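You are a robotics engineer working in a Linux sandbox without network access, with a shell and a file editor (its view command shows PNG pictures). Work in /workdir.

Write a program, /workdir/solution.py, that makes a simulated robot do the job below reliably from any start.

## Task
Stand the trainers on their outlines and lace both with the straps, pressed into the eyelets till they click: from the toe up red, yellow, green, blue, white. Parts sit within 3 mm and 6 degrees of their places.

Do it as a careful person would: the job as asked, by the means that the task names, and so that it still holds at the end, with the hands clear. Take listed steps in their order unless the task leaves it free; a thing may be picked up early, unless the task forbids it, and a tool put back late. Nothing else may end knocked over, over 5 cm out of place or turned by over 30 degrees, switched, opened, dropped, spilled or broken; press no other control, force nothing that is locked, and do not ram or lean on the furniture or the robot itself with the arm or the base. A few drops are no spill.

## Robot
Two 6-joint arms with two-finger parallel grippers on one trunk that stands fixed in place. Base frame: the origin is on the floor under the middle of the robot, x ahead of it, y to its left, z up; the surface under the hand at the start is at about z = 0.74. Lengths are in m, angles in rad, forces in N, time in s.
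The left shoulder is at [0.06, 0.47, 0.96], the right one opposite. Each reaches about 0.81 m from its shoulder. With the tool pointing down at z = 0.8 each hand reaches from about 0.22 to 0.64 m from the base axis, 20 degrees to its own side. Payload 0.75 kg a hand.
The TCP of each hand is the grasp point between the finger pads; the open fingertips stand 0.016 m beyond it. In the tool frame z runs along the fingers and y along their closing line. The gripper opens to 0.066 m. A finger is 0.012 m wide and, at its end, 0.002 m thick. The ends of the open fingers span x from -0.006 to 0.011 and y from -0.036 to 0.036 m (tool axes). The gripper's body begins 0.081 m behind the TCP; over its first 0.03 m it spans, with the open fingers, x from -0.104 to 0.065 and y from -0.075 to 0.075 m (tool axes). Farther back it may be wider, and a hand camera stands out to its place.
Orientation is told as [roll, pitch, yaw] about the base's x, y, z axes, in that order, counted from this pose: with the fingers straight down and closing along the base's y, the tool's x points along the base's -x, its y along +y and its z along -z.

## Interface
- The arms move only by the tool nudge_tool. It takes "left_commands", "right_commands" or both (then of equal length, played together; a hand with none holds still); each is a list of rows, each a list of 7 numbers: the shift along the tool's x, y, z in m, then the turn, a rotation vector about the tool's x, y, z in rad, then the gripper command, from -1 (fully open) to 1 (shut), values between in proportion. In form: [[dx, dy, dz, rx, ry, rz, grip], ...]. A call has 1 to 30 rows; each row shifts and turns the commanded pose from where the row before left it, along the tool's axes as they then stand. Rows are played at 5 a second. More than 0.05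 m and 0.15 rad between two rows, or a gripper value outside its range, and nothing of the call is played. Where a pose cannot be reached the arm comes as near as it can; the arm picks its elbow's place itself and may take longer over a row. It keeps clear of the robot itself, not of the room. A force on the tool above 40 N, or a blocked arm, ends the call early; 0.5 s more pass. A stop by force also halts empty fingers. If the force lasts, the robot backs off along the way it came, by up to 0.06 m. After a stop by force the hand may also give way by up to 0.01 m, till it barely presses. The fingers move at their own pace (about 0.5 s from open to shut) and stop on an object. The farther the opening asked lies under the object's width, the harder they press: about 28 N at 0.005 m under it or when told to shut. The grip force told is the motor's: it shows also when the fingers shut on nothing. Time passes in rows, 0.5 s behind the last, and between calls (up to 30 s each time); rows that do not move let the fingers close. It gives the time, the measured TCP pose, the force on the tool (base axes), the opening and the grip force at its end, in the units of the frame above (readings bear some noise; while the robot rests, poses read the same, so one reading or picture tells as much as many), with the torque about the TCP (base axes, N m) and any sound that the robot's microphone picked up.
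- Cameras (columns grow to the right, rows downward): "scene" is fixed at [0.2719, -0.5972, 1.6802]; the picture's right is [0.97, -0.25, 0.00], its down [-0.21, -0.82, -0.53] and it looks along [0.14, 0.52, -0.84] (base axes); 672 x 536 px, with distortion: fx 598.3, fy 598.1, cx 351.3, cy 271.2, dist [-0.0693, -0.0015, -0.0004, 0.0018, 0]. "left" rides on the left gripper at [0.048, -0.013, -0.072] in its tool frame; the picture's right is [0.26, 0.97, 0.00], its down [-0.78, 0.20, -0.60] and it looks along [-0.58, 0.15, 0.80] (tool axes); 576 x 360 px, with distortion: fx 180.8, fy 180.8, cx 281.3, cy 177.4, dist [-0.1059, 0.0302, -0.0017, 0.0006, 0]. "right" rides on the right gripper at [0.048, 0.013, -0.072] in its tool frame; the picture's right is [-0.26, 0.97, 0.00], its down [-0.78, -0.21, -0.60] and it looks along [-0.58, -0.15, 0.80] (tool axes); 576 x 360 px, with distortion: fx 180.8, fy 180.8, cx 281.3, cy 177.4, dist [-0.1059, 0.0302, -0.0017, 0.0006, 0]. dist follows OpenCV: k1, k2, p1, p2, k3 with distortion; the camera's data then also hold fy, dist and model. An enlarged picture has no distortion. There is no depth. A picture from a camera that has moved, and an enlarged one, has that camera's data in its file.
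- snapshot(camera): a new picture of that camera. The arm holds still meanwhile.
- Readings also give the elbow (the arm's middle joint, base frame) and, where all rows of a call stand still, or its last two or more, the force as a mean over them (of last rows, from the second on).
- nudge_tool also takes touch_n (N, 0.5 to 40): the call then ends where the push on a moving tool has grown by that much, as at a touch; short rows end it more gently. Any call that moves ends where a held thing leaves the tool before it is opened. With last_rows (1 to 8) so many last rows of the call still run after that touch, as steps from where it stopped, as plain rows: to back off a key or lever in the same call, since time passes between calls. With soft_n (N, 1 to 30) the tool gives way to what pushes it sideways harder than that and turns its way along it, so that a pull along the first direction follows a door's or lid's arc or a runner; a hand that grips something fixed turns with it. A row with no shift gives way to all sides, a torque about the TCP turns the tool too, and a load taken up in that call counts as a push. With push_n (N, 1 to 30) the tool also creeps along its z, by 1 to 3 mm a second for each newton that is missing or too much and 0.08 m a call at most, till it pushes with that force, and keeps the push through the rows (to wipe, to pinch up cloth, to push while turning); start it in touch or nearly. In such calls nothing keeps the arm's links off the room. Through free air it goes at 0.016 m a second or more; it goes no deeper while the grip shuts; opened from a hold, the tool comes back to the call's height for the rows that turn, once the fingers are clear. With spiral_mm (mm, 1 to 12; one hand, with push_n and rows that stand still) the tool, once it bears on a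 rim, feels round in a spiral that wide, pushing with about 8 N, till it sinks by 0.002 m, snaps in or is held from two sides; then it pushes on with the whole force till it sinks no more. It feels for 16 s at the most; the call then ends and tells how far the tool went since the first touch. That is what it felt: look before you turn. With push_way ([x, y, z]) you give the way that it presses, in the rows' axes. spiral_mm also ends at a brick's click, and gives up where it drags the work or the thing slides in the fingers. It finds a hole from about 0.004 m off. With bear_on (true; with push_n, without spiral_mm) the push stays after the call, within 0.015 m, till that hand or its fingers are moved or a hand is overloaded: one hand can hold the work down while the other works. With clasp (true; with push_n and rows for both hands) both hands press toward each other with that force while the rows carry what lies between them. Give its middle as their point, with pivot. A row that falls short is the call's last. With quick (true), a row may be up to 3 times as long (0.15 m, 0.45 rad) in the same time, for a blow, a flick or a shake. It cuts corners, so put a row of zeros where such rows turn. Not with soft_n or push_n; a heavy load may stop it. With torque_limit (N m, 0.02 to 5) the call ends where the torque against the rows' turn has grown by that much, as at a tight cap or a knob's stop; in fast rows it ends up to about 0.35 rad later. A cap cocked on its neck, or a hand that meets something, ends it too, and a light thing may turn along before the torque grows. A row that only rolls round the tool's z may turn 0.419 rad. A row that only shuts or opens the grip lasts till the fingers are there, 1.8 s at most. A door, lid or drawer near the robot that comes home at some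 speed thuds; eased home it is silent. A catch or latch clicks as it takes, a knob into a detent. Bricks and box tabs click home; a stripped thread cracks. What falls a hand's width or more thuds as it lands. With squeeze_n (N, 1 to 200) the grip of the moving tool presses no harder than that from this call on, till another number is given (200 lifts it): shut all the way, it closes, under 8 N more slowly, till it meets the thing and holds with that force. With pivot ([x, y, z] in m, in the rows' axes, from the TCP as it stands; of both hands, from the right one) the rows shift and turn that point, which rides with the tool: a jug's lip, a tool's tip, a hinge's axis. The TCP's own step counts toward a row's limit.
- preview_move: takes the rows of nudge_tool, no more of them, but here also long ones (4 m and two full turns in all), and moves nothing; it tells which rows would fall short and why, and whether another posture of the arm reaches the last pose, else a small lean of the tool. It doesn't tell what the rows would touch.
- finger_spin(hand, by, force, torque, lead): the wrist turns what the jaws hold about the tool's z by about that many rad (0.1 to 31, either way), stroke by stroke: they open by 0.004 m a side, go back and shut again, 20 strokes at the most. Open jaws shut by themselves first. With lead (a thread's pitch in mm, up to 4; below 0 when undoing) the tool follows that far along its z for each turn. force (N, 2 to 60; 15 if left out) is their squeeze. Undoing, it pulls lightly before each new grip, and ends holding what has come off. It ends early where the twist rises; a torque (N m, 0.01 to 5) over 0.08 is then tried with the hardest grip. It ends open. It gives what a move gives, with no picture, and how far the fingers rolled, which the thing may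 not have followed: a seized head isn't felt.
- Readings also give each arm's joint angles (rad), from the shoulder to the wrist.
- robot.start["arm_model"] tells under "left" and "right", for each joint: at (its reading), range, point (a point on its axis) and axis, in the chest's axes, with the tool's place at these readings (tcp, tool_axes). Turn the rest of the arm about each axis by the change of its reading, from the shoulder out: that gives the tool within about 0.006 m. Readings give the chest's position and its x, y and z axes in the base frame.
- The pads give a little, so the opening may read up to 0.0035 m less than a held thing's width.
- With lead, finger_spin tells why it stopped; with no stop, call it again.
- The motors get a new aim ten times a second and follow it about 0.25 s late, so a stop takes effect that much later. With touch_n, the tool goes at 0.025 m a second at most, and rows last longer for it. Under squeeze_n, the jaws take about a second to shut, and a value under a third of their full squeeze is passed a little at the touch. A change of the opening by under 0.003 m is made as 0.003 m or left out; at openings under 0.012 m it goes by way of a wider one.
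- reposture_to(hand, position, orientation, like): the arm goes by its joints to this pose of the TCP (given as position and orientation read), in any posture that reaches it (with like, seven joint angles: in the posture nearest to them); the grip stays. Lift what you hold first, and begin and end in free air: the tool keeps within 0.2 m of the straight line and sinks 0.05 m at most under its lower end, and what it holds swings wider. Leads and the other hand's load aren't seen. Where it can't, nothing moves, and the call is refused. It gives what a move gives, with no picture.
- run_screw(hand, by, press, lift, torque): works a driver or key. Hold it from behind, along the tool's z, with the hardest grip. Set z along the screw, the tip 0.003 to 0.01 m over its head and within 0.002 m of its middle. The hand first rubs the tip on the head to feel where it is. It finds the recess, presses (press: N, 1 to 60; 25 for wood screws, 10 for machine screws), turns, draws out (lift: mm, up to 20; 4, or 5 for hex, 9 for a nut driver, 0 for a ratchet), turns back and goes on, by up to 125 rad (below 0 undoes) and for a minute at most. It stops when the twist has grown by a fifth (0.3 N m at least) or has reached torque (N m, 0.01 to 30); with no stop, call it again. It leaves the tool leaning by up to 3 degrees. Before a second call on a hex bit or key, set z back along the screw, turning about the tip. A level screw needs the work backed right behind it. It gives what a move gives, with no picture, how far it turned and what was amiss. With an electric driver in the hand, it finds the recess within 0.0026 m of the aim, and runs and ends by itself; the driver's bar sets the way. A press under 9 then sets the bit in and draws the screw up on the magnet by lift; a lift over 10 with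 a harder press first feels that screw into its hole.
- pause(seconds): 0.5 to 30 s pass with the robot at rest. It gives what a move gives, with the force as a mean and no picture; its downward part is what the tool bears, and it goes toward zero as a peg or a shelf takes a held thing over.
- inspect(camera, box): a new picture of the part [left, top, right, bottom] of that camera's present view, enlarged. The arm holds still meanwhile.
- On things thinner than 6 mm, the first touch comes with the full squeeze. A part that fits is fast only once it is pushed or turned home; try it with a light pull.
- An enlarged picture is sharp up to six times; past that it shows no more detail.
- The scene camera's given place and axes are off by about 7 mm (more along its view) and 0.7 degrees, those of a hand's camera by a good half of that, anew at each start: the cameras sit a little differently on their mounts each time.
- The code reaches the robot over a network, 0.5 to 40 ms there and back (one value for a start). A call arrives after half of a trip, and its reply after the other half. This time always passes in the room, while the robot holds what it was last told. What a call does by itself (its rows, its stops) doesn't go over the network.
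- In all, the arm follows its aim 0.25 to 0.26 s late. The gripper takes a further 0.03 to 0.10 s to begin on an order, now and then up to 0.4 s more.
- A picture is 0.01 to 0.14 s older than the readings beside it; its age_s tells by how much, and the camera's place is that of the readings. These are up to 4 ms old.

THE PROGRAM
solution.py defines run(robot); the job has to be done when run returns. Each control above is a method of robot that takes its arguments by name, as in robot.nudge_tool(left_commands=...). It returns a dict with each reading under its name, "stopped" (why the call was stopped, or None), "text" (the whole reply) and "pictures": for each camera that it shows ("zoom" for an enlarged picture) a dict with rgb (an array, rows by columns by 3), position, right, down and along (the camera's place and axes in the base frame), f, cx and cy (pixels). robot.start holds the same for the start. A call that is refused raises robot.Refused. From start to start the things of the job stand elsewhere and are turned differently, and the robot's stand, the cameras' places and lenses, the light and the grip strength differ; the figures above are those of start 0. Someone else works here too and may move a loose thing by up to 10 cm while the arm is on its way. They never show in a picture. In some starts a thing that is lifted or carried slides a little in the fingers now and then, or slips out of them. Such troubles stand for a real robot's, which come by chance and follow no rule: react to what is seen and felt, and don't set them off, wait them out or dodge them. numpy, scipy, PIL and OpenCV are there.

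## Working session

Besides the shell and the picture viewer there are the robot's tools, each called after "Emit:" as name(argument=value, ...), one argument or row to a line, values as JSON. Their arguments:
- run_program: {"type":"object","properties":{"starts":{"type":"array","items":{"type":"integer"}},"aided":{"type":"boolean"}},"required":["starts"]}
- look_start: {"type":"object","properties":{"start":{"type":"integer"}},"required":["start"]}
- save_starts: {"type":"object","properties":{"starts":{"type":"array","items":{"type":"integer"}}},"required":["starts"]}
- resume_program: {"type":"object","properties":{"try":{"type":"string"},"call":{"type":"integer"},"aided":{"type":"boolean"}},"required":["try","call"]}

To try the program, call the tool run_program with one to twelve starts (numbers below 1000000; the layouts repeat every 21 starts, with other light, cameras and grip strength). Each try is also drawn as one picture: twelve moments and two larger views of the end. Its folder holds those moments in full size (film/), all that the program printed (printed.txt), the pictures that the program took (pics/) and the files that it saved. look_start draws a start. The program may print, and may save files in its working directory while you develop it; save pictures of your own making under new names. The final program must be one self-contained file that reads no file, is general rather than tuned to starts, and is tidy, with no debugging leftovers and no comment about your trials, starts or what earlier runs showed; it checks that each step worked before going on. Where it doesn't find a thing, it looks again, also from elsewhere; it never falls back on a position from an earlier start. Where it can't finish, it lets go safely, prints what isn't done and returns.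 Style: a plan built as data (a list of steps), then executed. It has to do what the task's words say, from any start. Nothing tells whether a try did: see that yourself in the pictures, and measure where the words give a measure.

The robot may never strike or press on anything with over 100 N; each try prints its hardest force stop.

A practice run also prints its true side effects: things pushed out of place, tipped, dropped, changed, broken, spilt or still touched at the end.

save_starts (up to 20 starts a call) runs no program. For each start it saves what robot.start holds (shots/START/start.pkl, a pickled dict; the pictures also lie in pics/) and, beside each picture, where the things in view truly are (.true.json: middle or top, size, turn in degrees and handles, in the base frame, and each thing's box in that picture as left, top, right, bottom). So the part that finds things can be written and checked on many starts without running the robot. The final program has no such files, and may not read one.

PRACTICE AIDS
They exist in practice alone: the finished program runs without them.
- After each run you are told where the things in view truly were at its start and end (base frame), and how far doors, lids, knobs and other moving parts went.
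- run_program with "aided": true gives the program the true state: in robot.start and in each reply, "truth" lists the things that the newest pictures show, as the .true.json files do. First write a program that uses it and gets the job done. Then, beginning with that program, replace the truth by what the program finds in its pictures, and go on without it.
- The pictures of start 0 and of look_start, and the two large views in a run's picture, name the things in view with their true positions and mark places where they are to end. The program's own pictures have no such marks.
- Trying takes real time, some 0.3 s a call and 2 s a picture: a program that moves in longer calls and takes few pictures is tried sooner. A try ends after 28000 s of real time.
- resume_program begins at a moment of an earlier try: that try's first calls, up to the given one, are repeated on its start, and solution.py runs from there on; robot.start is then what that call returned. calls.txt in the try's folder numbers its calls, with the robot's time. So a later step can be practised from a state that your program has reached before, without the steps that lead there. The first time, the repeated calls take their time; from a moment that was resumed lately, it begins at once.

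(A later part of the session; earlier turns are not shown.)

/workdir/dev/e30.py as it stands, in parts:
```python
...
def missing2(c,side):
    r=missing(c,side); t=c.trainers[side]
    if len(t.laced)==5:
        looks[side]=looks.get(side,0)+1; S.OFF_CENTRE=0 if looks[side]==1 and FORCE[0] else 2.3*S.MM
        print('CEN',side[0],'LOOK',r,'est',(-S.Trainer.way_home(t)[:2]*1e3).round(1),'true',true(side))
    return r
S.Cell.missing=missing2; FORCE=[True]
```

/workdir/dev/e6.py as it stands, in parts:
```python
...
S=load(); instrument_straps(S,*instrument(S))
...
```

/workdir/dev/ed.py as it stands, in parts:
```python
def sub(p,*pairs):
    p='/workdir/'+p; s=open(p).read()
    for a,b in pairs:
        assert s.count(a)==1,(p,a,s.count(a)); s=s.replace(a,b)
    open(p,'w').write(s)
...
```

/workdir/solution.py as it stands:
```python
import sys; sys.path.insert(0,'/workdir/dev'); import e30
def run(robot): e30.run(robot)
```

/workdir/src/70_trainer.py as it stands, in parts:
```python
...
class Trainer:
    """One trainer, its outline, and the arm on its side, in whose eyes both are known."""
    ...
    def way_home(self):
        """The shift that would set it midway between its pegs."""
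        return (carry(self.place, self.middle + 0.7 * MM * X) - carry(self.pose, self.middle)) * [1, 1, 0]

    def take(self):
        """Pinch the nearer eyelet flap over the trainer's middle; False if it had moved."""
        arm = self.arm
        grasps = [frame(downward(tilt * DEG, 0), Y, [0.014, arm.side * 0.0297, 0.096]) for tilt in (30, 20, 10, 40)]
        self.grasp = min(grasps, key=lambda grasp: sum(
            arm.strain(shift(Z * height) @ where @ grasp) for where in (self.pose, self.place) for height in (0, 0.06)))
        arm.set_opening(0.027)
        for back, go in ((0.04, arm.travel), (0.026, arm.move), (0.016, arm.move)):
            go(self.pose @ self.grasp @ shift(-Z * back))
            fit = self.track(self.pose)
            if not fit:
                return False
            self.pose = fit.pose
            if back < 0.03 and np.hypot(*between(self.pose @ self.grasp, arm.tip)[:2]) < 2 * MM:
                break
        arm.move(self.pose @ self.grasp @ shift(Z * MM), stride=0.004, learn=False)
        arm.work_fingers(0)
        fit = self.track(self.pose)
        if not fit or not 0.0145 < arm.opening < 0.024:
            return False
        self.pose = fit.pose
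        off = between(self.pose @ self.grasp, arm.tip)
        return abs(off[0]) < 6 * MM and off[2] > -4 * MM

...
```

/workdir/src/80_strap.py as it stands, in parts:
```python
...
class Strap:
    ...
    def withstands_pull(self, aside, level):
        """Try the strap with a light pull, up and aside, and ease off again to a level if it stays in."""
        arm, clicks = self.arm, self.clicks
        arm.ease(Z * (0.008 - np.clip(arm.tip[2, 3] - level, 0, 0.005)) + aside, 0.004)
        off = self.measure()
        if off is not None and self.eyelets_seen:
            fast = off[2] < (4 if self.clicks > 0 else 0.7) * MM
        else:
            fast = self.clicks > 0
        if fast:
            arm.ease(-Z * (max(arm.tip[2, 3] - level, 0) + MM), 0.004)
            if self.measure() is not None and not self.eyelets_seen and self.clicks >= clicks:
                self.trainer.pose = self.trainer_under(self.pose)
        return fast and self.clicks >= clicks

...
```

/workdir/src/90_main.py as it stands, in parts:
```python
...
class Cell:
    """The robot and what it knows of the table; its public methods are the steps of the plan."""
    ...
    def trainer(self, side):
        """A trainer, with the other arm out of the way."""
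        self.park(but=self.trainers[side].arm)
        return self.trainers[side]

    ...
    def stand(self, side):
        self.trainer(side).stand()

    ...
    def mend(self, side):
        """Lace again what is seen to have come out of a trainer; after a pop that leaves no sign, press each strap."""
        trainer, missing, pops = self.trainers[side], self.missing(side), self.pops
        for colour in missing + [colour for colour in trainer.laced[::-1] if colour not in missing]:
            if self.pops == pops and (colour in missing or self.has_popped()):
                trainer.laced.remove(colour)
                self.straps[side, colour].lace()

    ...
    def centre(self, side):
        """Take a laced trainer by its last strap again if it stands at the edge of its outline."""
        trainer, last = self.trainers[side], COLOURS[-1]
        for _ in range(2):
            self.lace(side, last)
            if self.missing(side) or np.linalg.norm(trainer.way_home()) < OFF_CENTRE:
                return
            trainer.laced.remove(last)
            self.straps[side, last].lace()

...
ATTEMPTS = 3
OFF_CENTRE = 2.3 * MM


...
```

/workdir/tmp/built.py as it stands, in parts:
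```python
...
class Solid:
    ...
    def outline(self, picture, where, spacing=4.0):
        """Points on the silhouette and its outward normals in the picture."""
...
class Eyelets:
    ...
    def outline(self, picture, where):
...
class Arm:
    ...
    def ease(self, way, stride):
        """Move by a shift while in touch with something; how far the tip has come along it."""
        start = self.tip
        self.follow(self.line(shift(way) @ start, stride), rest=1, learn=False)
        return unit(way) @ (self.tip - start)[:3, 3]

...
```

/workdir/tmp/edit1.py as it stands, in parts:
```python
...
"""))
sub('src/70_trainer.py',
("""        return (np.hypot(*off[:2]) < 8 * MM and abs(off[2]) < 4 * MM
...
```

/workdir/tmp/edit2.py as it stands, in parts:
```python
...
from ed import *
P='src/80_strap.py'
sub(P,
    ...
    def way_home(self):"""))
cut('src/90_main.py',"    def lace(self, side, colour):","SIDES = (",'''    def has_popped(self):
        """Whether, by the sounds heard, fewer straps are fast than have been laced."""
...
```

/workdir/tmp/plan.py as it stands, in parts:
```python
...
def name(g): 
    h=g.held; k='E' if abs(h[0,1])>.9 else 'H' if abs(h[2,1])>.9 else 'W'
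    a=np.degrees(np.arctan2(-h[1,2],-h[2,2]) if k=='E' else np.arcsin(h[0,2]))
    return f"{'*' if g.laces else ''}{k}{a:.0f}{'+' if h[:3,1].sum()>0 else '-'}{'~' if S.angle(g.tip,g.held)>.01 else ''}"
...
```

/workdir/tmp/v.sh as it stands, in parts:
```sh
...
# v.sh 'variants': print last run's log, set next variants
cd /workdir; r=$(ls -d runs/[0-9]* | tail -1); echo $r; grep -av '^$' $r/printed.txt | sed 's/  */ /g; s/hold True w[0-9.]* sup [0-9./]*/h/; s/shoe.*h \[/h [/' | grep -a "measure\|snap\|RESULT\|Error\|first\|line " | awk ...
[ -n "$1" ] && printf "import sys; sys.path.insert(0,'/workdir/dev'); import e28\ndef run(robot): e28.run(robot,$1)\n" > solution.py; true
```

```bash
cd /workdir; python3 - <<'E'
import glob,re,numpy as np
R=[]
for f in sorted(glob.glob('runs/099*/printed.txt')):
    L=[l.rstrip() for l in open(f,errors='ignore') if l.strip()]
    T=[(float(l.split()[6]),' '.join(l.split()[7:])) for l in L if l.startswith('== checkpoint')]
    print(f[9:17],[(b[1],int(b[0]-a[0])) for a,b in zip(T,T[1:]) if b[0]-a[0]>90])
    for i,l in enumerate(L):
        m=re.match(r'CEN . True aside \[([^\]]*)\].*true \[([^\]]*)\] t(\d+)',l)
        if m and any(float(v) for v in m.group(1).split()) and '205' not in f:
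            me=[x for x in L[i-6:i] if 's measure' in x][-2]
            R.append((float(re.search(r'\[([^\]]*)\]',me).group(1).split()[2]),float(m.group(2).split()[2]),int(m.group(3))))
R=np.array(R); print(len(R),np.percentile(R,[50,90,97,100],axis=0))
E
grep -av '^\s*$' runs/099_start201/printed.txt | grep -a "checkpoint\|pop\|FAILED\|put_aside\|thread\|lift \|left the tool\|pinch False" | sed -n '8,70p' | cut -c1-110
```

```text
start200 []
start201 [('lace left red', 161), ('lace left green', 166), ('lace right green', 100), ('lace left blue', 260), ('lace right white', 134)]
start202 [('lace left red', 105), ('lace left white', 189), ('lace right white', 145)]
start203 [('lace left green', 150), ('lace right white', 91), ('centre left', 108)]
start204 [('lace left white', 97)]
start205 [('inspect left', 232)]
start206 [('lace right blue', 93)]
start207 [('lace right yellow', 318), ('lace left blue', 180)]
start208 [('lace left yellow', 122), ('lace right white', 93)]
start209 [('lace left red', 126), ('lace right white', 161)]
85 [[-0.4    0.     0.   ]
 [ 2.2    1.     1.   ]
 [ 5.684  2.     1.   ]
 [10.9    4.     2.   ]]
122s lift True w14.9
144s note right pop  F [-1.  -1.5  0.6]
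145s thread True [-1.2 21.   5.2] [-1.7  0.9 -0.2] F[11.6 13.  -9.7]
167s lift True w14.9
187s note right pop  F [-1.9 -2.5  0.4]
188s thread True [-0.1 24.   9.6] [-1.2  0.3  0.7] F[10.4 14.2 -9.4]
211s lift True w14.9
222s thread False [-1.1  1.4 10.4] [0.9 0.  0.1] F[ -9.7 -13.4   4.6]
237s put_aside True [ 0.474 -0.239  0.744] yaw-100 up[-0.99  0.17 -0.  ]
244s lift True w14.9
264s thread True [-0.6 20.1 10.6] [-1.3  0.2 -0.4] F[12.6 14.1 -7.6]
== checkpoint 8 call 276 t 265.3 lace left red
286s lift True w7.9
299s put_aside False [0.43  0.196 0.748] yaw100 up[0.49 0.09 0.87]
314s lift True w14.9
332s thread True [-0.2 21.8  6.9] [-1.2 -0.5 -0.3] F[ 12.4 -18.7  -8.1]
== checkpoint 9 call 340 t 332.6 lace right red
350s lift True w14.9
369s thread True [-0.7 20.6  8.4] [-1.6 -0.1 -0.6] F[12.6 14.  -9.4]
== checkpoint 10 call 374 t 370.5 lace left yellow
392s lift True w1.7
402s put_aside True [0.462 0.194 0.744] yaw119 up[0.87 0.49 0.  ]
414s lift True w14.9
434s thread True [ 0.2 22.   4.9] [ 0.  -0.3  0.3] F[ 11.8 -19.4  -8.6]
== checkpoint 11 call 435 t 435.4 lace right yellow
518s pinch False w12.9
530s pinch False w0.0
547s lift True w9.9
563s put_aside True [ 0.476 -0.237  0.744] yaw-100 up[-0.98  0.18  0.  ]
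580s lift True w14.9
601s thread True [ 0.8 22.6  7.7] [-0.8  0.1 -0.5] F[13.9 14.2 -7.1]
== checkpoint 12 call 638 t 602.3 lace left green
654s lift True w10.2
670s put_aside True [0.332 0.197 0.744] yaw0 up[ 0.   -1.    0.01]
683s lift True w14.9
701s thread True [ 1.3 20.1  6.9] [-1.3 -0.9 -0.3] F[ 14.7 -20.1  -6.3]
== checkpoint 13 call 743 t 702.4 lace right green
724s lift False w15.2
744s lift False w7.9
802s note right  stopped in row 6 (right hand): the held thing left the tool; the commanded pose is now the F 
802s lift False w0.0
848s note right  stopped in row 6 (right hand): the held thing left the tool; the commanded pose is now the F 
848s lift False w0.0
884s note right  stopped in row 7 (right hand): the held thing left the tool; the commanded pose is now the F 
884s lift False w0.0
916s lift True w14.9
928s put_aside True [ 0.475 -0.242  0.744] yaw-100 up[-0.98  0.18 -0.  ]
942s lift True w14.9
962s thread True [-0.6 18.6  9.5] [-1.1 -0.1  1.3] F[15.  15.  -6.8]
== checkpoint 14 call 937 t 963.3 lace left blue
983s note left  stopped in row 5 (left hand): the held thing left the tool; the commanded pose is now the  F [
983s lift False w0.0
1001s lift True w7.9
1016s put_aside False [0.431 0.196 0.748] yaw-80 up[0.49 0.09 0.87]
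1033s lift True w14.9
1051s thread True [ 0.1 18.6 16.1] [-1.4  0.5  0.8] F[ 14.2 -20.2  -6.1]
== checkpoint 15 call 1015 t 1052.3 lace right blue
1076s lift True w10.2
1088s put_aside True [ 0.442 -0.24   0.744] yaw-21 up[-0.35 -0.94 -0.  ]
1106s lift True w14.9
1132s thread True [-2.7 18.8  7.8] [-3.1  0.2 -1.1] F[16.1 15.4 -6.5]
== checkpoint 16 call 1085 t 1132.9 lace left white
1156s lift True w1.7
```

```bash
cd /workdir; cat > /tmp/p.py <<'E'
import sys; sys.path.insert(0,'/workdir/dev')
from ed import sub
sub('src/80_strap.py',
('''        """Try the strap with a light pull, up and aside, and ease off again to a level if it stays in."""
        arm, clicks = self.arm, self.clicks
        arm.ease(Z * (0.008 - np.clip(arm.tip[2, 3] - level, 0, 0.005)) + aside, 0.004)
''','''        """Try the strap with a pull, up and aside, and ease off again to a level if it stays in.

        The pull is kept short, so that the trainer cannot rise over its pegs.
        """
        arm, clicks = self.arm, self.clicks
        goal = np.r_[arm.tip[:2, 3], level] + aside
        for height in (0.003, 0.008):
            arm.ease(goal + Z * height - arm.tip[:3, 3], 0.004)
            if arm.tip[2, 3] > level + 2.5 * MM:
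                break
'''),
('''(4 if self.clicks > 0 else 0.7)''','''(3.5 if self.clicks > 0 else 0.7)'''))
sub('src/90_main.py',
('''if it stands at the edge of its outline."""''','''if it stands in a corner of the play between its pegs."""'''),
('''np.linalg.norm(trainer.way_home()) < OFF_CENTRE''','''not trainer.is_in_corner()'''),
('''OFF_CENTRE = 2.3 * MM
''',''),
('''        trainer, missing, pops = self.trainers[side], self.missing(side), self.pops
''','''        trainer, missing, pops = self.trainers[side], self.missing(side), self.pops
        if len(missing) == len(trainer.laced) > 1:
            trainer.stand()
            missing = self.missing(side)
'''))
sub('src/70_trainer.py',
('''    def take(self):
''','''    def is_in_corner(self):
        return abs(self.way_home()[:2]).min() > 1.6 * MM

    def take(self):
'''))
sub('dev/e30.py',
("; S.OFF_CENTRE=0 if looks[side]==1 and FORCE[0] else 2.3*S.MM",""),
("S.Cell.missing=missing2; FORCE=[True]","S.Cell.missing=missing2; FORCE=[True]\ncorner=S.Trainer.is_in_corner\nS.Trainer.is_in_corner=lambda t:corner(t) or (FORCE[0] and looks[t.name.split()[0]]==1)"))
E
python3 /tmp/p.py; python3 -c "import solution"; cat solution.py
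```

```text
import sys; sys.path.insert(0,'/workdir/dev'); import e30
def run(robot): e30.run(robot)
```

Emit:
run_program(
  starts=[210,211,212,213,214,215,216,217,218,226],
  aided=true,
)

```text
start 210: the program ran to its end; ended at 856 s after 871 calls; force stops 9, the hardest at 40 N; side effects: none; picture: runs/100_start210/film.png
truly, at the start (base frame, m): washed left trainer middle [0.566, -0.241, 0.801], turned 89.0 degrees; washed right trainer middle [0.59, 0.174, 0.801], turned 87.0 degrees; red lace strap middle [0.525, -0.363, 0.757], turned -90.0 degrees; yellow lace strap middle [0.605, -0.363, 0.757], turned -90.0 degrees; green lace strap middle [0.697, -0.355, 0.744], turned -44.0 degrees; blue lace strap middle [0.339, -0.15, 0.744], turned -175.0 degrees; white lace strap middle [0.356, -0.347, 0.744], turned 43.0 degrees; red lace strap middle [0.286, 0.176, 0.744], turned -124.0 degrees; green lace strap middle [0.307, 0.299, 0.744], turned -9.0 degrees; blue lace strap middle [0.485, 0.303, 0.757], turned -90.0 degrees; white lace strap middle [0.386, 0.144, 0.744], turned -74.0 degrees; tongue of the washed left trainer middle [0.568, -0.243, 0.828], turned to -0.0 degrees (shut 0.0, open 50.0); tongue of the washed right trainer middle [0.592, 0.175, 0.828], turned to -0.0 degrees (shut 0.0, open 50.0); pleated air filter middle [0.435, -0.53, 0.75], turned -90.0 degrees; cartridge cap middle [0.6, -0.457, 0.753], turned -90.0 degrees; filter grille middle [0.518, -0.53, 0.747], turned -90.0 degrees
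truly, at the end (base frame, m): washed left trainer middle [0.56, -0.098, 0.813], turned 91.0 degrees; washed right trainer middle [0.561, 0.04, 0.813], turned 89.0 degrees; red lace strap middle [0.526, -0.1, 0.836], turned -90.0 degrees; yellow lace strap middle [0.542, -0.101, 0.845], turned -90.0 degrees; green lace strap middle [0.558, -0.1, 0.854], turned 90.0 degrees; blue lace strap middle [0.574, -0.1, 0.863], turned 90.0 degrees; white lace strap middle [0.59, -0.1, 0.87], turned 92.0 degrees; red lace strap middle [0.526, 0.042, 0.836], turned 89.0 degrees; yellow lace strap middle [0.542, 0.042, 0.845], turned 89.0 degrees; green lace strap middle [0.559, 0.042, 0.854], turned 89.0 degrees; blue lace strap middle [0.575, 0.042, 0.863], turned -91.0 degrees; white lace strap middle [0.591, 0.041, 0.87], turned 89.0 degrees
truly, parts that move: tongue of the washed left trainer turns from 0 (shut) to 50 (open) degrees: -0 at the start, -0 to -0 on the way, -0 at the end; tongue of the washed right trainer turns from 0 (shut) to 50 (open) degrees: -0 at the start, -0 to -0 on the way, -0 at the end

start 211: the program ran to its end; ended at 835 s after 826 calls; force stops 2, the hardest at 40 N; side effects: none; picture: runs/100_start211/film.png
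truly, at the start (base frame, m): washed left trainer middle [0.539, -0.234, 0.801], turned 87.0 degrees; washed right trainer middle [0.557, 0.178, 0.801], turned 85.0 degrees; red lace strap middle [0.388, -0.376, 0.744], turned 69.0 degrees; yellow lace strap middle [0.7, -0.358, 0.744], turned -69.0 degrees; green lace strap middle [0.445, -0.363, 0.757], turned -90.0 degrees; blue lace strap middle [0.315, -0.248, 0.744], turned -134.0 degrees; white lace strap middle [0.355, -0.094, 0.744], turned 69.0 degrees; red lace strap middle [0.35, 0.267, 0.744], turned -56.0 degrees; yellow lace strap middle [0.332, 0.149, 0.744], turned -149.0 degrees; green lace strap middle [0.509, 0.356, 0.744], turned -2.0 degrees; blue lace strap middle [0.631, 0.4, 0.744], turned 39.0 degrees; white lace strap middle [0.663, 0.298, 0.744], turned -22.0 degrees; tongue of the washed left trainer middle [0.541, -0.236, 0.828], turned to -0.0 degrees (shut 0.0, open 50.0); tongue of the washed right trainer middle [0.559, 0.179, 0.828], turned to -0.0 degrees (shut 0.0, open 50.0); pleated air filter middle [0.435, -0.53, 0.75], turned -90.0 degrees; cartridge cap middle [0.6, -0.457, 0.753], turned -90.0 degrees
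truly, at the end (base frame, m): washed left trainer middle [0.561, -0.098, 0.813], turned 91.0 degrees; washed right trainer middle [0.56, 0.039, 0.813], turned 90.0 degrees; red lace strap middle [0.527, -0.1, 0.836], turned 90.0 degrees; yellow lace strap middle [0.543, -0.101, 0.845], turned 89.0 degrees; green lace strap middle [0.559, -0.1, 0.854], turned -90.0 degrees; blue lace strap middle [0.575, -0.1, 0.863], turned 91.0 degrees; white lace strap middle [0.591, -0.1, 0.87], turned 89.0 degrees; red lace strap middle [0.526, 0.04, 0.836], turned 91.0 degrees; yellow lace strap middle [0.542, 0.041, 0.845], turned 90.0 degrees; green lace strap middle [0.558, 0.041, 0.854], turned 91.0 degrees; blue lace strap middle [0.574, 0.041, 0.863], turned 91.0 degrees; white lace strap middle [0.59, 0.041, 0.87], turned 90.0 degrees
truly, parts that move: tongue of the washed left trainer turns from 0 (shut) to 50 (open) degrees: -0 at the start, -0 to -0 on the way, -0 at the end; tongue of the washed right trainer turns from 0 (shut) to 50 (open) degrees: -0 at the start, -0 to -0 on the way, -0 at the end

start 212: the program ran to its end; ended at 749 s after 788 calls; force stops 2, the hardest at 40 N; side effects: none; picture: runs/100_start212/film.png
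truly, at the start (base frame, m): washed left trainer middle [0.563, -0.229, 0.801], turned 88.0 degrees; washed right trainer middle [0.571, 0.183, 0.801], turned 86.0 degrees; red lace strap middle [0.525, -0.363, 0.757], turned -90.0 degrees; yellow lace strap middle [0.305, -0.323, 0.744], turned 94.0 degrees; green lace strap middle [0.332, -0.224, 0.744], turned 4.0 degrees; blue lace strap middle [0.409, -0.352, 0.744], turned -72.0 degrees; white lace strap middle [0.33, -0.103, 0.744], turned -147.0 degrees; red lace strap middle [0.675, 0.315, 0.744], turned -158.0 degrees; yellow lace strap middle [0.355, 0.176, 0.744], turned 80.0 degrees; green lace strap middle [0.3, 0.145, 0.744], turned 111.0 degrees; blue lace strap middle [0.621, 0.392, 0.744], turned 143.0 degrees; white lace strap middle [0.274, 0.024, 0.744], turned -78.0 degrees; tongue of the washed left trainer middle [0.564, -0.231, 0.828], turned to -0.0 degrees (shut 0.0, open 50.0); tongue of the washed right trainer middle [0.572, 0.184, 0.828], turned to -0.0 degrees (shut 0.0, open 50.0); pleated air filter middle [0.435, -0.53, 0.75], turned -90.0 degrees; cartridge cap middle [0.6, -0.457, 0.753], turned -90.0 degrees
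truly, at the end (base frame, m): washed left trainer middle [0.559, -0.098, 0.813], turned 90.0 degrees; washed right trainer middle [0.56, 0.039, 0.813], turned 89.0 degrees; red lace strap middle [0.525, -0.1, 0.836], turned -90.0 degrees; yellow lace strap middle [0.541, -0.1, 0.845], turned 89.0 degrees; green lace strap middle [0.557, -0.1, 0.854], turned 89.0 degrees; blue lace strap middle [0.573, -0.1, 0.863], turned 90.0 degrees; white lace strap middle [0.589, -0.1, 0.87], turned 92.0 degrees; red lace strap middle [0.526, 0.041, 0.836], turned 89.0 degrees; yellow lace strap middle [0.542, 0.041, 0.845], turned 89.0 degrees; green lace strap middle [0.558, 0.041, 0.854], turned 90.0 degrees; blue lace strap middle [0.574, 0.041, 0.863], turned 89.0 degrees; white lace strap middle [0.59, 0.04, 0.87], turned 89.0 degrees
truly, parts that move: tongue of the washed left trainer turns from 0 (shut) to 50 (open) degrees: -0 at the start, -0 to -0 on the way, -0 at the end; tongue of the washed right trainer turns from 0 (shut) to 50 (open) degrees: -0 at the start, -0 to -0 on the way, -0 at the end

start 213: the program ran to its end; ended at 777 s after 797 calls; force stops 1, the hardest at 40 N; side effects: none; picture: runs/100_start213/film.png
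truly, at the start (base frame, m): washed left trainer middle [0.524, -0.239, 0.801], turned 90.0 degrees; washed right trainer middle [0.557, 0.175, 0.801], turned 89.0 degrees; red lace strap middle [0.525, -0.363, 0.757], turned -90.0 degrees; yellow lace strap middle [0.605, -0.363, 0.757], turned -90.0 degrees; green lace strap middle [0.445, -0.363, 0.757], turned -90.0 degrees; blue lace strap middle [0.754, -0.291, 0.744], turned -87.0 degrees; white lace strap middle [0.354, -0.347, 0.744], turned 105.0 degrees; red lace strap middle [0.669, 0.289, 0.744], turned 88.0 degrees; yellow lace strap middle [0.394, 0.285, 0.744], turned 110.0 degrees; green lace strap middle [0.605, 0.303, 0.757], turned -90.0 degrees; blue lace strap middle [0.323, 0.226, 0.744], turned -124.0 degrees; white lace strap middle [0.632, 0.399, 0.744], turned 156.0 degrees; tongue of the washed left trainer middle [0.525, -0.241, 0.828], turned to -0.0 degrees (shut 0.0, open 50.0); tongue of the washed right trainer middle [0.559, 0.176, 0.828], turned to -0.0 degrees (shut 0.0, open 50.0); pleated air filter middle [0.435, -0.53, 0.75], turned -90.0 degrees; filter grille middle [0.518, -0.53, 0.747], turned -90.0 degrees
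truly, at the end (base frame, m): washed left trainer middle [0.561, -0.097, 0.813], turned 90.0 degrees; washed right trainer middle [0.56, 0.038, 0.813], turned 91.0 degrees; red lace strap middle [0.527, -0.099, 0.836], turned -90.0 degrees; yellow lace strap middle [0.543, -0.099, 0.845], turned -90.0 degrees; green lace strap middle [0.559, -0.099, 0.854], turned -90.0 degrees; blue lace strap middle [0.575, -0.099, 0.863], turned 91.0 degrees; white lace strap middle [0.591, -0.099, 0.87], turned 90.0 degrees; red lace strap middle [0.526, 0.039, 0.836], turned 92.0 degrees; yellow lace strap middle [0.542, 0.039, 0.845], turned 92.0 degrees; green lace strap middle [0.558, 0.04, 0.854], turned -88.0 degrees; blue lace strap middle [0.574, 0.04, 0.863], turned 92.0 degrees; white lace strap middle [0.59, 0.04, 0.87], turned 91.0 degrees
truly, parts that move: tongue of the washed left trainer turns from 0 (shut) to 50 (open) degrees: -0 at the start, -0 to -0 on the way, -0 at the end; tongue of the washed right trainer turns from 0 (shut) to 50 (open) degrees: -0 at the start, -0 to -0 on the way, -0 at the end

start 214: the program ran to its end; ended at 787 s after 963 calls; force stops 2, the hardest at 40 N; side effects: tr green right on the floor; picture: runs/100_start214/film.png
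truly, at the start (base frame, m): washed left trainer middle [0.56, -0.246, 0.801], turned 90.0 degrees; washed right trainer middle [0.573, 0.187, 0.801], turned 93.0 degrees; red lace strap middle [0.427, -0.386, 0.757], turned -22.0 degrees; yellow lace strap middle [0.282, -0.165, 0.744], turned 78.0 degrees; green lace strap middle [0.282, -0.275, 0.744], turned 24.0 degrees; blue lace strap middle [0.723, -0.373, 0.744], turned 47.0 degrees; white lace strap middle [0.41, -0.334, 0.744], turned 51.0 degrees; red lace strap middle [0.339, 0.174, 0.744], turned 175.0 degrees; yellow lace strap middle [0.363, 0.299, 0.744], turned 125.0 degrees; green lace strap middle [0.605, 0.303, 0.757], turned -90.0 degrees; white lace strap middle [0.621, 0.401, 0.744], turned -100.0 degrees; tongue of the washed left trainer middle [0.562, -0.248, 0.828], turned to -0.0 degrees (shut 0.0, open 50.0); pleated air filter middle [0.435, -0.53, 0.75], turned -90.0 degrees; cartridge cap middle [0.6, -0.457, 0.753], turned -90.0 degrees; filter grille middle [0.518, -0.53, 0.747], turned -90.0 degrees; shoe nozzle middle [0.613, -0.534, 0.774], turned -110.0 degrees
truly, at the end (base frame, m): washed left trainer middle [0.559, -0.098, 0.813], turned 89.0 degrees; washed right trainer middle [0.559, 0.038, 0.813], turned 90.0 degrees; red lace strap middle [0.525, -0.099, 0.836], turned 89.0 degrees; yellow lace strap middle [0.541, -0.1, 0.845], turned 89.0 degrees; green lace strap middle [0.557, -0.1, 0.854], turned 88.0 degrees; blue lace strap middle [0.723, -0.373, 0.744], turned 47.0 degrees; white lace strap middle [0.41, -0.334, 0.744], turned 51.0 degrees; red lace strap middle [0.525, 0.039, 0.836], turned 90.0 degrees; yellow lace strap middle [0.541, 0.04, 0.845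], turned 91.0 degrees; green lace strap middle [0.087, 0.79, 0.004], turned -164.0 degrees; blue lace strap middle [0.728, 0.288, 0.744], turned -9.0 degrees; white lace strap middle [0.621, 0.401, 0.744], turned -100.0 degrees
truly, parts that move: tongue of the washed left trainer turns from 0 (shut) to 50 (open) degrees: -0 at the start, -0 to -0 on the way, -0 at the end; tongue of the washed right trainer turns from 0 (shut) to 50 (open) degrees: -0 at the start, -0 to -0 on the way, -0 at the end

start 215: the program ran to its end; ended at 1288 s after 1205 calls; force stops 28, the hardest at 44 N; side effects: none; picture: runs/100_start215/film.png
truly, at the start (base frame, m): washed left trainer middle [0.592, -0.227, 0.801], turned 90.0 degrees; washed right trainer middle [0.588, 0.183, 0.801], turned 90.0 degrees; red lace strap middle [0.68, -0.34, 0.744], turned -115.0 degrees; yellow lace strap middle [0.605, -0.363, 0.757], turned -90.0 degrees; green lace strap middle [0.385, -0.236, 0.744], turned -45.0 degrees; blue lace strap middle [0.512, -0.359, 0.758], turned -96.0 degrees; white lace strap middle [0.485, -0.363, 0.757], turned -90.0 degrees; yellow lace strap middle [0.388, 0.356, 0.744], turned -154.0 degrees; green lace strap middle [0.623, 0.379, 0.744], turned -180.0 degrees; blue lace strap middle [0.352, 0.25, 0.744], turned 124.0 degrees; white lace strap middle [0.525, 0.303, 0.757], turned -90.0 degrees; tongue of the washed left trainer middle [0.593, -0.229, 0.828], turned to -0.0 degrees (shut 0.0, open 50.0); tongue of the washed right trainer middle [0.59, 0.184, 0.828], turned to -0.0 degrees (shut 0.0, open 50.0); pleated air filter middle [0.435, -0.53, 0.75], turned -90.0 degrees; cartridge cap middle [0.6,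 -0.457, 0.753], turned -90.0 degrees
truly, at the end (base frame, m): washed left trainer middle [0.56, -0.098, 0.813], turned 89.0 degrees; washed right trainer middle [0.56, 0.038, 0.813], turned 90.0 degrees; red lace strap middle [0.526, -0.099, 0.836], turned 88.0 degrees; yellow lace strap middle [0.542, -0.1, 0.845], turned -91.0 degrees; green lace strap middle [0.558, -0.1, 0.854], turned 89.0 degrees; blue lace strap middle [0.574, -0.101, 0.863], turned 89.0 degrees; white lace strap middle [0.59, -0.101, 0.87], turned -92.0 degrees; red lace strap middle [0.525, 0.04, 0.836], turned 91.0 degrees; yellow lace strap middle [0.541, 0.04, 0.845], turned 91.0 degrees; green lace strap middle [0.557, 0.04, 0.854], turned 91.0 degrees; blue lace strap middle [0.573, 0.04, 0.863], turned 90.0 degrees; white lace strap middle [0.589, 0.04, 0.87], turned 91.0 degrees
truly, parts that move: tongue of the washed left trainer turns from 0 (shut) to 50 (open) degrees: -0 at the start, -0 to -0 on the way, -0 at the end; tongue of the washed right trainer turns from 0 (shut) to 50 (open) degrees: -0 at the start, -0 to -0 on the way, -0 at the end

start 216: the program ran to its end; ended at 884 s after 831 calls; force stops 1, the hardest at 40 N; side effects: none; picture: runs/100_start216/film.png
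truly, at the start (base frame, m): washed left trainer middle [0.581, -0.248, 0.801], turned 91.0 degrees; washed right trainer middle [0.582, 0.178, 0.801], turned 85.0 degrees; red lace strap middle [0.258, -0.124, 0.744], turned -132.0 degrees; yellow lace strap middle [0.74, -0.356, 0.744], turned -152.0 degrees; green lace strap middle [0.285, -0.295, 0.744], turned -39.0 degrees; blue lace strap middle [0.378, -0.326, 0.744], turned 70.0 degrees; white lace strap middle [0.346, -0.167, 0.744], turned -174.0 degrees; red lace strap middle [0.282, 0.237, 0.744], turned 53.0 degrees; yellow lace strap middle [0.366, 0.117, 0.744], turned 78.0 degrees; green lace strap middle [0.608, 0.416, 0.744], turned -16.0 degrees; blue lace strap middle [0.485, 0.303, 0.757], turned -90.0 degrees; white lace strap middle [0.525, 0.303, 0.757], turned -90.0 degrees; tongue of the washed left trainer middle [0.583, -0.251, 0.828], turned to -0.0 degrees (shut 0.0, open 50.0); cartridge cap middle [0.6, -0.457, 0.753], turned -90.0 degrees; pleated air filter middle [0.435, -0.53, 0.75], turned -90.0 degrees; filter grille middle [0.518, -0.53, 0.747], turned -90.0 degrees
truly, at the end (base frame, m): washed left trainer middle [0.56, -0.099, 0.813], turned 91.0 degrees; washed right trainer middle [0.559, 0.038, 0.813], turned 90.0 degrees; red lace strap middle [0.526, -0.101, 0.836], turned -91.0 degrees; yellow lace strap middle [0.542, -0.101, 0.845], turned 89.0 degrees; green lace strap middle [0.558, -0.101, 0.854], turned 90.0 degrees; blue lace strap middle [0.574, -0.101, 0.863], turned 91.0 degrees; white lace strap middle [0.59, -0.101, 0.87], turned 89.0 degrees; red lace strap middle [0.525, 0.039, 0.836], turned 91.0 degrees; yellow lace strap middle [0.541,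 0.039, 0.845], turned 91.0 degrees; green lace strap middle [0.557, 0.04, 0.854], turned 91.0 degrees; blue lace strap middle [0.573, 0.04, 0.863], turned -90.0 degrees; white lace strap middle [0.589, 0.04, 0.87], turned 90.0 degrees
truly, parts that move: tongue of the washed left trainer turns from 0 (shut) to 50 (open) degrees: -0 at the start, -0 to -0 on the way, -0 at the end; tongue of the washed right trainer turns from 0 (shut) to 50 (open) degrees: -0 at the start, -0 to -0 on the way, -0 at the end

start 217: the program ran to its end; ended at 555 s after 724 calls; force stops 4, the hardest at 43 N; side effects: none; picture: runs/100_start217/film.png
truly, at the start (base frame, m): washed left trainer middle [0.571, -0.2, 0.801], turned 90.0 degrees; washed right trainer middle [0.593, 0.212, 0.801], turned 88.0 degrees; red lace strap middle [0.353, -0.072, 0.744], turned -177.0 degrees; yellow lace strap middle [0.363, -0.224, 0.744], turned -50.0 degrees; green lace strap middle [0.263, -0.179, 0.744], turned -9.0 degrees; blue lace strap middle [0.248, -0.293, 0.744], turned -173.0 degrees; white lace strap middle [0.485, -0.313, 0.757], turned -90.0 degrees; red lace strap middle [0.289, 0.396, 0.744], turned 164.0 degrees; yellow lace strap middle [0.625, 0.467, 0.744], turned 6.0 degrees; blue lace strap middle [0.339, 0.117, 0.744], turned 165.0 degrees; white lace strap middle [0.525, 0.353, 0.757], turned -90.0 degrees; tongue of the washed left trainer middle [0.573, -0.202, 0.828], turned to -0.0 degrees (shut 0.0, open 50.0); pleated air filter middle [0.435, -0.48, 0.75], turned -90.0 degrees; cartridge cap middle [0.6, -0.407, 0.753], turned -90.0 degrees; tongue of the washed right trainer middle [0.595, 0.214, 0.828], turned to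 -0.0 degrees (shut 0.0, open 50.0); filter grille middle [0.518, -0.48, 0.747], turned -90.0 degrees
truly, at the end (base frame, m): washed left trainer middle [0.386, -0.195, 0.811], turned 40.0 degrees; washed right trainer middle [0.559, 0.089, 0.813], turned 89.0 degrees; red lace strap middle [0.271, -0.191, 0.749], turned 31.0 degrees; yellow lace strap middle [0.37, -0.18, 0.84], turned 39.0 degrees; green lace strap middle [0.262, -0.179, 0.744], turned -10.0 degrees; blue lace strap middle [0.248, -0.293, 0.744], turned -173.0 degrees; white lace strap middle [0.486, -0.314, 0.757], turned -90.0 degrees; red lace strap middle [0.525, 0.091, 0.836], turned 90.0 degrees; yellow lace strap middle [0.625, 0.467, 0.744], turned 6.0 degrees; green lace strap middle [0.737, 0.355, 0.744], turned -155.0 degrees; blue lace strap middle [0.339, 0.117, 0.744], turned 165.0 degrees; white lace strap middle [0.525, 0.353, 0.757], turned -90.0 degrees; tongue of the washed left trainer middle [0.383, -0.196, 0.837], turned to -0.0 degrees (shut 0.0, open 50.0)
truly, parts that move: tongue of the washed left trainer turns from 0 (shut) to 50 (open) degrees: -0 at the start, -0 to -0 on the way, -0 at the end; tongue of the washed right trainer turns from 0 (shut) to 50 (open) degrees: -0 at the start, -0 to -0 on the way, -0 at the end

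start 218: the program ran to its end; ended at 948 s after 936 calls; force stops 6, the hardest at 40 N; side effects: none; picture: runs/100_start218/film.png
truly, at the start (base frame, m): washed left trainer middle [0.575, -0.244, 0.801], turned 93.0 degrees; washed right trainer middle [0.56, 0.186, 0.801], turned 90.0 degrees; red lace strap middle [0.716, -0.356, 0.744], turned 4.0 degrees; yellow lace strap middle [0.605, -0.363, 0.757], turned -90.0 degrees; green lace strap middle [0.445, -0.363, 0.757], turned -90.0 degrees; blue lace strap middle [0.295, -0.263, 0.744], turned 7.0 degrees; white lace strap middle [0.332, -0.173, 0.744], turned 120.0 degrees; red lace strap middle [0.302, 0.11, 0.744], turned -96.0 degrees; yellow lace strap middle [0.351, 0.099, 0.744], turned -88.0 degrees; blue lace strap middle [0.469, 0.275, 0.757], turned -172.0 degrees; white lace strap middle [0.325, 0.299, 0.744], turned 130.0 degrees; tongue of the washed right trainer middle [0.562, 0.187, 0.828], turned to -0.0 degrees (shut 0.0, open 50.0); tongue of the washed left trainer middle [0.577, -0.246, 0.828], turned to -0.0 degrees (shut 0.0, open 50.0)
truly, at the end (base frame, m): washed left trainer middle [0.561, -0.098, 0.813], turned 90.0 degrees; washed right trainer middle [0.56, 0.039, 0.813], turned 89.0 degrees; red lace strap middle [0.527, -0.1, 0.836], turned 89.0 degrees; yellow lace strap middle [0.543, -0.1, 0.845], turned -90.0 degrees; green lace strap middle [0.559, -0.1, 0.854], turned -90.0 degrees; blue lace strap middle [0.575, -0.1, 0.863], turned 89.0 degrees; white lace strap middle [0.591, -0.1, 0.87], turned 89.0 degrees; red lace strap middle [0.525, 0.041, 0.836], turned 89.0 degrees; yellow lace strap middle [0.541, 0.041, 0.845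], turned 89.0 degrees; green lace strap middle [0.557, 0.041, 0.854], turned 89.0 degrees; blue lace strap middle [0.573, 0.041, 0.863], turned -91.0 degrees; white lace strap middle [0.59, 0.04, 0.87], turned 88.0 degrees
truly, parts that move: tongue of the washed right trainer turns from 0 (shut) to 50 (open) degrees: -0 at the start, -0 to -0 on the way, -0 at the end; tongue of the washed left trainer turns from 0 (shut) to 50 (open) degrees: -0 at the start, -0 to -0 on the way, -0 at the end

start 226: the program ran to its end; ended at 998 s after 953 calls; force stops 4, the hardest at 40 N; side effects: none; picture: runs/100_start226/film.png
truly, at the start (base frame, m): washed left trainer middle [0.595, -0.239, 0.801], turned 94.0 degrees; washed right trainer middle [0.583, 0.176, 0.801], turned 85.0 degrees; red lace strap middle [0.28, -0.306, 0.744], turned 10.0 degrees; yellow lace strap middle [0.378, -0.243, 0.744], turned 39.0 degrees; green lace strap middle [0.445, -0.363, 0.757], turned -90.0 degrees; blue lace strap middle [0.361, -0.411, 0.744], turned -87.0 degrees; white lace strap middle [0.689, -0.345, 0.744], turned -17.0 degrees; red lace strap middle [0.302, 0.028, 0.744], turned 139.0 degrees; yellow lace strap middle [0.646, 0.35, 0.744], turned -135.0 degrees; green lace strap middle [0.605, 0.303, 0.757], turned -90.0 degrees; blue lace strap middle [0.628, 0.43, 0.744], turned -36.0 degrees; white lace strap middle [0.382, 0.134, 0.744], turned -102.0 degrees; tongue of the washed left trainer middle [0.597, -0.241, 0.828], turned to -0.0 degrees (shut 0.0, open 50.0); tongue of the washed right trainer middle [0.585, 0.177, 0.828], turned to -0.0 degrees (shut 0.0, open 50.0); pleated air filter middle [0.435, -0.53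, 0.75], turned -90.0 degrees; cartridge cap middle [0.6, -0.457, 0.753], turned -90.0 degrees
truly, at the end (base frame, m): washed left trainer middle [0.56, -0.097, 0.813], turned 90.0 degrees; washed right trainer middle [0.56, 0.038, 0.813], turned 91.0 degrees; red lace strap middle [0.526, -0.098, 0.836], turned 89.0 degrees; yellow lace strap middle [0.542, -0.099, 0.845], turned 90.0 degrees; green lace strap middle [0.558, -0.099, 0.854], turned 90.0 degrees; blue lace strap middle [0.574, -0.099, 0.863], turned 90.0 degrees; white lace strap middle [0.59, -0.099, 0.87], turned 91.0 degrees; red lace strap middle [0.526, 0.038, 0.836], turned 92.0 degrees; yellow lace strap middle [0.542, 0.039, 0.845], turned 92.0 degrees; green lace strap middle [0.558, 0.04, 0.854], turned -88.0 degrees; blue lace strap middle [0.574, 0.04, 0.863], turned 92.0 degrees; white lace strap middle [0.59, 0.04, 0.87], turned 92.0 degrees
truly, parts that move: tongue of the washed left trainer turns from 0 (shut) to 50 (open) degrees: -0 at the start, -0 to -0 on the way, -0 at the end; tongue of the washed right trainer turns from 0 (shut) to 50 (open) degrees: -0 at the start, -0 to -0 on the way, -0 at the end
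```

```bash
cd /workdir; grep -av '^\s*$' runs/100_start217/printed.txt > /tmp/x.txt; n=$(grep -an "checkpoint 9 " /tmp/x.txt | cut -d: -f1); sed -n "$n,\$p" /tmp/x.txt | grep -av "way_home\|track\|seek_near" | head -75 | cut -c1-160 | sed 's/hold True //'
```

```text
== checkpoint 9 call 239 t 215.0 lace right red
220s scene_hints yellow strap of the left trainer [[(0.362), (-0.225)], [(0.472), (-0.361)], [(0.733), (-0.05)], [(0.489), (-0.288)]]
223s confirm True sup 0.96/156 [ 0.362 -0.223  0.744] yaw-50 up[-0.77 -0.64  0.02]
   grasp S-hgt slant90 lean0 flip1 askew0 trouble 0.00 kerb -50.0 jams 0
232s pinch True w9.9
234s ease 30 -> 38.0
234s check_w9.9 sup 0.96/159 [-1.4  0.2 -0. ] [ 0.6 -0.1 -0.1]
234s lift True w9.9
239s check_w9.9 sup 0.98/162 [-1.3  0.2 -0. ] [ 0.4 -0.1 -0.2]
244s ease 25 -> 33.4
244s put_aside True [ 0.435 -0.189  0.744] yaw-20 up[-0.34 -0.94  0.01]
   grasp L-ends slant54 lean0 flip1 askew0 trouble 0.00 kerb -99.0 jams 0
260s pinch True w14.9
262s ease 30 -> 35.7
262s check_w14.9 sup 0.97/285 [-0.3 -0.3 -1. ] [-0.4  1.1  0.2]
262s lift True w14.9
267s measure [-1.7 14.3 15.4] [-0.7  0.7  1. ] shoe [ 1.4 -2.2 -2.4] [ 0.1 -0.3 -0.1] w14.9 sup 0.96/275 [-0.4  0.  -0.9] [-1.6  0.7  1.1]
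269s measure [ 0.1  4.2 19.2] [ 0.2  0.1 -0. ] shoe [ 1.3 -1.8 -2.5] [ 0.1 -0.2 -0.1] w14.9 sup 0.98/237 [-0.4 -0.  -0.9] [-1.3  0.6  1.3]
270s measure [-0.2 -0.2 13.7] [-0.4 -0.4 -0. ] shoe [ 1.1 -2.  -2.5] [ 0.1 -0.1 -0.1] w14.9 sup 0.95/235 [-0.4  0.2 -0.8] [-1.4  0.5  1.5]
272s measure [ 0.3 -1.1  1.6] [-0.1  0.2 -0.5] shoe [ 2.8 -1.7 -2.6] [ 0.1 -1.   0.1] w14.9 sup 0.81/220 [-0.4  0.2 -0.8] [-1.9  0.7  1.1]
273s note right snap  F [-0.4  8.2 28.6]
274s press None [-0.3 -0.7 -0.5] [ 0.3  0.1 -0.5] F[-0.4 -1.6 -0.4]
275s ease 3 -> 1.8
276s ease 6 -> 4.3
276s measure [-0.1 -0.7  0.1] [-0.7 -0.1 -0.9] shoe [ 1.  -1.   3.3] [ 0.2 -0.1  0.1] w14.9 sup 0.78/218 [-0.2  0.1 -0.1] [-2.4  0.2  0.7]
278s note right pop  F [-3.   0.6  7.4]
278s ease -7 -> 6.3
278s measure [-0.1 -0.9 -0.2] [-2.5 -0.  -0.8] shoe [ 0.3 -1.6 -2.7] [ 0.2 -0.  -0.1] w14.9 sup 0.78/188 [-0.2 -0.1 -0. ] [-4.   0.2  0.5]
278s withstands_pull False w14.9
279s ease 8 -> 2.5
280s measure [-1.1  3.5 12.9] [-4.3 -0.5 -0.8] BLIND [ 0.3 -1.6 -2.7] [ 0.2 -0.  -0.1] w14.9 sup 0.79/206 [-0.1 -1.2  0. ] [-8.3 -0.4 -0.1]
282s measure [ 0.1 -0.6  7.9] [-0.7 -0.2 -0.7] BLIND [ 0.3 -1.6 -2.7] [ 0.2 -0.  -0.1] w14.9 sup 0.81/220 [ 0.  -1.4  0. ] [-9.2 -0.4 -0.5]
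282s measure [ 0.1 -0.2 14.8] [ 0.1 -0.7 -0.5] BLIND [ 0.3 -1.6 -2.7] [ 0.2 -0.  -0.1] w14.9 sup 0.83/204 [-0.  -1.4  0. ] [-9.1 -0.5 -0.8]
284s measure [ 0.5 -0.2 12.2] [ 0.3 -0.2 -0.3] BLIND [ 0.3 -1.6 -2.7] [ 0.2 -0.  -0.1] w14.9 sup 0.80/208 [-0.  -1.3  0. ] [-8.5 -0.4 -0.9]
285s measure [  0.2 -13.8  10.5] [ 0.8  0.1 -0.8] shoe [-14.6   0.2  -3.5] [ 0.7 -0.2  0.1] w14.9 sup 0.82/224 [-0.  -1.2 -0. ] [-8.2 -0.3 -1.1]
287s measure [ -4.3 -11.4  14.5] [-1.1 -2.4 -1.6] BLIND [-14.6   0.2  -3.5] [ 0.7 -0.2  0.1] w14.9 sup 0.82/165 [ 0.1 -1.2 -0.1] [-8.  -1.3 -1.4]
289s press None [ -4.3 -11.2  14.3] [-1.1 -2.6 -1.5] F[ 7.9 11.3 -2.7]
290s ease 3 -> 1.0
291s ease 7 -> 3.5
291s measure [-4.8 -9.  19. ] [ 0.5 -2.3 -2. ] BLIND [-14.6   0.2  -3.5] [ 0.7 -0.2  0.1] w14.9 sup 0.83/168 [ 0.1 -1.1 -0.1] [-7.2 -1.1 -1.4]
291s withstands_pull False w14.9
292s ease 8 -> 4.0
293s measure [ 0.9 -0.7 23. ] [-0.4  0.4  0.6] BLIND [-14.6   0.2  -3.5] [ 0.7 -0.2  0.1] w14.9 sup 0.81/180 [ 0.  -1.  -0.2] [-6.5 -0.4 -1.2]
295s measure [ 0.5 -3.2 20.6] [1.  0.7 0.2] BLIND [-14.6   0.2  -3.5] [ 0.7 -0.2  0.1] w14.9 sup 0.81/178 [-0.2 -0.6 -0.2] [-4.6  0.3 -1.4]
296s measure [ 1.5 -5.3 18.5] [2.  1.  0.4] BLIND [-14.6   0.2  -3.5] [ 0.7 -0.2  0.1] w14.9 sup 0.81/175 [-0.4  0.  -0.3] [-1.5  1.3 -1.6]
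298s measure [ 1.   0.4 19. ] [ 1.  -0.7 -0.6] BLIND [-14.6   0.2  -3.5] [ 0.7 -0.2  0.1] w14.9 sup 0.79/183 [-0.5  0.1 -0.3] [-0.6  1.3 -1.9]
299s measure [ 1.9 -0.5 15. ] [ 2.6 -0.8 -0.7] BLIND [-14.6   0.2  -3.5] [ 0.7 -0.2  0.1] w14.9 sup 0.76/189 [-0.4  0.7 -0.4] [ 2.1  0.7 -2.9]
301s measure [ 3.7 -1.4 14.7] [ 2.8  0.5 -0.6] BLIND [-14.6   0.2  -3.5] [ 0.7 -0.2  0.1] w14.9 sup 0.77/195 [-0.5  1.5 -0.4] [ 6.5  1.6 -3.8]
303s press None [ 3.5 -1.3 15.1] [ 2.7  0.8 -0.4] F[-2.8 -6.4  3.6]
304s ease 3 -> 0.4
305s ease 8 -> -0.0
305s measure [ 2.4 -1.1 15.5] [ 3.   0.2 -1. ] BLIND [-14.6   0.2  -3.5] [ 0.7 -0.2  0.1] w14.9 sup 0.77/194 [-0.3  1.5 -0.4] [ 6.5  0.9 -4.1]
305s withstands_pull False w14.9
306s ease 8 -> 0.3
307s measure [-2.4  3.7 17.3] [ 1.8 -3.9 -0.6] BLIND [-14.6   0.2  -3.5] [ 0.7 -0.2  0.1] w15.2 sup 0.73/182 [ 0.3  1.8 -0.7] [ 8.5 -2.5 -4.6]
308s measure [ 4.7  2.2 16.3] [ 3.9  1.5 -0.4] BLIND [-14.6   0.2  -3.5] [ 0.7 -0.2  0.1] w14.9 sup 0.75/198 [ 0.   2.3 -0.4] [13.1 -0.7 -5.1]
310s measure [ 3.2  2.2 15.9] [8.3 0.8 2.1] BLIND [-14.6   0.2  -3.5] [ 0.7 -0.2  0.1] w14.9 sup 0.71/180 [-0.5  3.3 -0.1] [22.2 -0.3 -3.5]
310s thread False [ 3.2  2.2 15.9] [8.3 0.8 2.1] F[ 3.   7.4 13. ]
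318s note right thud stopped in row 28 (right hand): the held thing left the tool; the commanded pose is now th F [ 0.7 -0.8  0.3]
318s check_hold False w0.0 nofit [-0.5  3.3 -0.1] [22.2 -0.3 -3.5]
318s put_aside False [ 0.51  -0.196  0.904] yaw-119 up[-0.86  0.49 -0.12]
321s ease 23 -> 20.2
326s confirm False sup 0.28/25 [ 0.607 -0.19   0.778] yaw33 up[-0.47 -0.28 -0.84]
331s scene_hints yellow strap of the left trainer [[(0.612), (-0.127)], [(0.454), (-0.114)], [(0.483), (-0.307)], [(0.587), (-0.152)]]
337s confirm False sup 0.29/31 [ 0.595 -0.207  0.765] yaw-3 up[0.68 0.52 0.52]
337s confirm False sup 0.25/17 [ 0.644 -0.02   0.769] yaw78 up[-0.99  0.17 -0.03]
337s confirm False sup 0.29/32 [ 0.585 -0.212  0.774] yaw-12 up[-0.69 -0.57 -0.44]
337s confirm False sup 0.31/29 [ 0.638 -0.181  0.77 ] yaw-36 up[0.77 0.62 0.15]
343s confirm False sup 0.19/13 [ 0.597 -0.311  0.766] yaw-3 up[ 0.56 -0.67  0.49]
345s confirm True sup 0.84/155 [ 0.58  -0.19   0.843] yaw31 up[0.01 0.02 1.  ]
   grasp S-wid slant-0 lean15 flip1 askew0 trouble 1.28 kerb -95.4 jams 0
356s pinch True w7.7
357s ease 30 -> 21.9
357s check_w7.7 sup 0.78/94 [-0.7  0.2  0.8] [-2.   0.3 -0.8]
357s lift True w7.7
```

```bash
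cd /workdir; grep -av '^\s*$' runs/100_start214/printed.txt > /tmp/y.txt; n=$(grep -an "checkpoint 12 " /tmp/y.txt | cut -d: -f1); sed -n "$n,\$p" /tmp/y.txt | head -36 | cut -c1-170 | sed 's/hold True //'
```

```text
== checkpoint 12 call 384 t 383.2 lace left green
388s scene_hints green strap of the right trainer [[(0.608), (0.292)], [(0.53), (0.527)], [(0.565), (0.543)], [(0.412), (0.516)]]
393s confirm True sup 0.96/128 [0.612 0.294 0.754] yaw89 up[-0.01 -0.01  1.  ]
   grasp S-wid slant-0 lean0 flip1 askew0 trouble 0.00 kerb -7.6 jams 0
398s track True sup 0.92/135 [  5.5  -1.2 -43.8] [1.4 0.  0.1]
400s track True sup 0.96/145 [  2.5   0.4 -24.5] [0.3 0.5 0. ]
400s track True sup 0.95/144 [  1.8  -0.1 -13.6] [ 0.2  0.6 -0.1]
402s track True sup 0.90/137 [ 2.1  1.9 -6.9] [ 0.3 -0.2  0.4]
404s pinch True w7.7
405s ease 30 -> 33.3
405s check_w7.7 sup 0.78/80 [1.6 0.1 2.2] [1.3 2.3 1.1]
405s lift True w7.7
416s check_w7.7 sup 0.87/89 [ 1.6 -0.1  1.9] [1.5 2.1 0.8]
421s put_aside False [0.448 0.169 0.748] yaw-100 up[-0.5   0.08  0.86]
425s confirm True sup 0.98/164 [0.451 0.169 0.744] yaw-102 up[-0.98  0.21 -0.01]
   grasp L-ends slant54 lean0 flip1 askew0 trouble 0.00 kerb -50.0 jams 0
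432s track True sup 0.95/267 [  0.2  -1.6 -45.7] [0.3 1.  0.6]
433s track True sup 0.95/269 [  1.4   0.2 -24.4] [0.1 0.6 0.1]
434s track True sup 0.96/271 [  1.1   0.4 -12.2] [0.3 0.2 0.1]
437s pinch True w14.7
438s ease 30 -> 37.8
438s check_w14.7 sup 0.97/279 [ 0.2 -1.6 -0.3] [-1.2 -0.6 -0.3]
438s lift True w14.7
444s note left thud stopped in row 22 (left hand): the held thing left the tool; the commanded pose is now the F [-1.5  3.3 -2.7]
444s measure None
444s thread False [59.4 37.1 57.9] [  3.9 -54.1 -50. ] F[-1.5  3.3 -2.7]
450s is_seated green False [ 0.6 -0.8 -5.6] [-31.2   0.3   0.1] sup 0.09/17
   SCAN 0.14 left bare places 47 -> 47
452s confirm True sup 0.67/81 [0.549 0.129 0.752] yaw122 up[-0.61 -0.74 -0.29]
   grasp S-pin slant120 lean0 flip-1 askew0 trouble 0.00 kerb -16.4 jams 0
457s track False sup 0.38/108 [  0.7   3.  -45.4] [-0.4 -0.3 -0.4]
457s pinch False w13.1
461s confirm True sup 0.97/170 [0.545 0.131 0.744] yaw-41 up[-0.66 -0.75  0.01]
   grasp S-pin slant105 lean0 flip1 askew0 trouble 0.00 kerb -34.5 jams 0
467s track True sup 0.96/244 [ -0.6   2.8 -48.1] [-0.5 -0.5  0.2]
468s track True sup 0.98/169 [  0.1   0.9 -23. ] [-0.7 -0.3  0.3]
```

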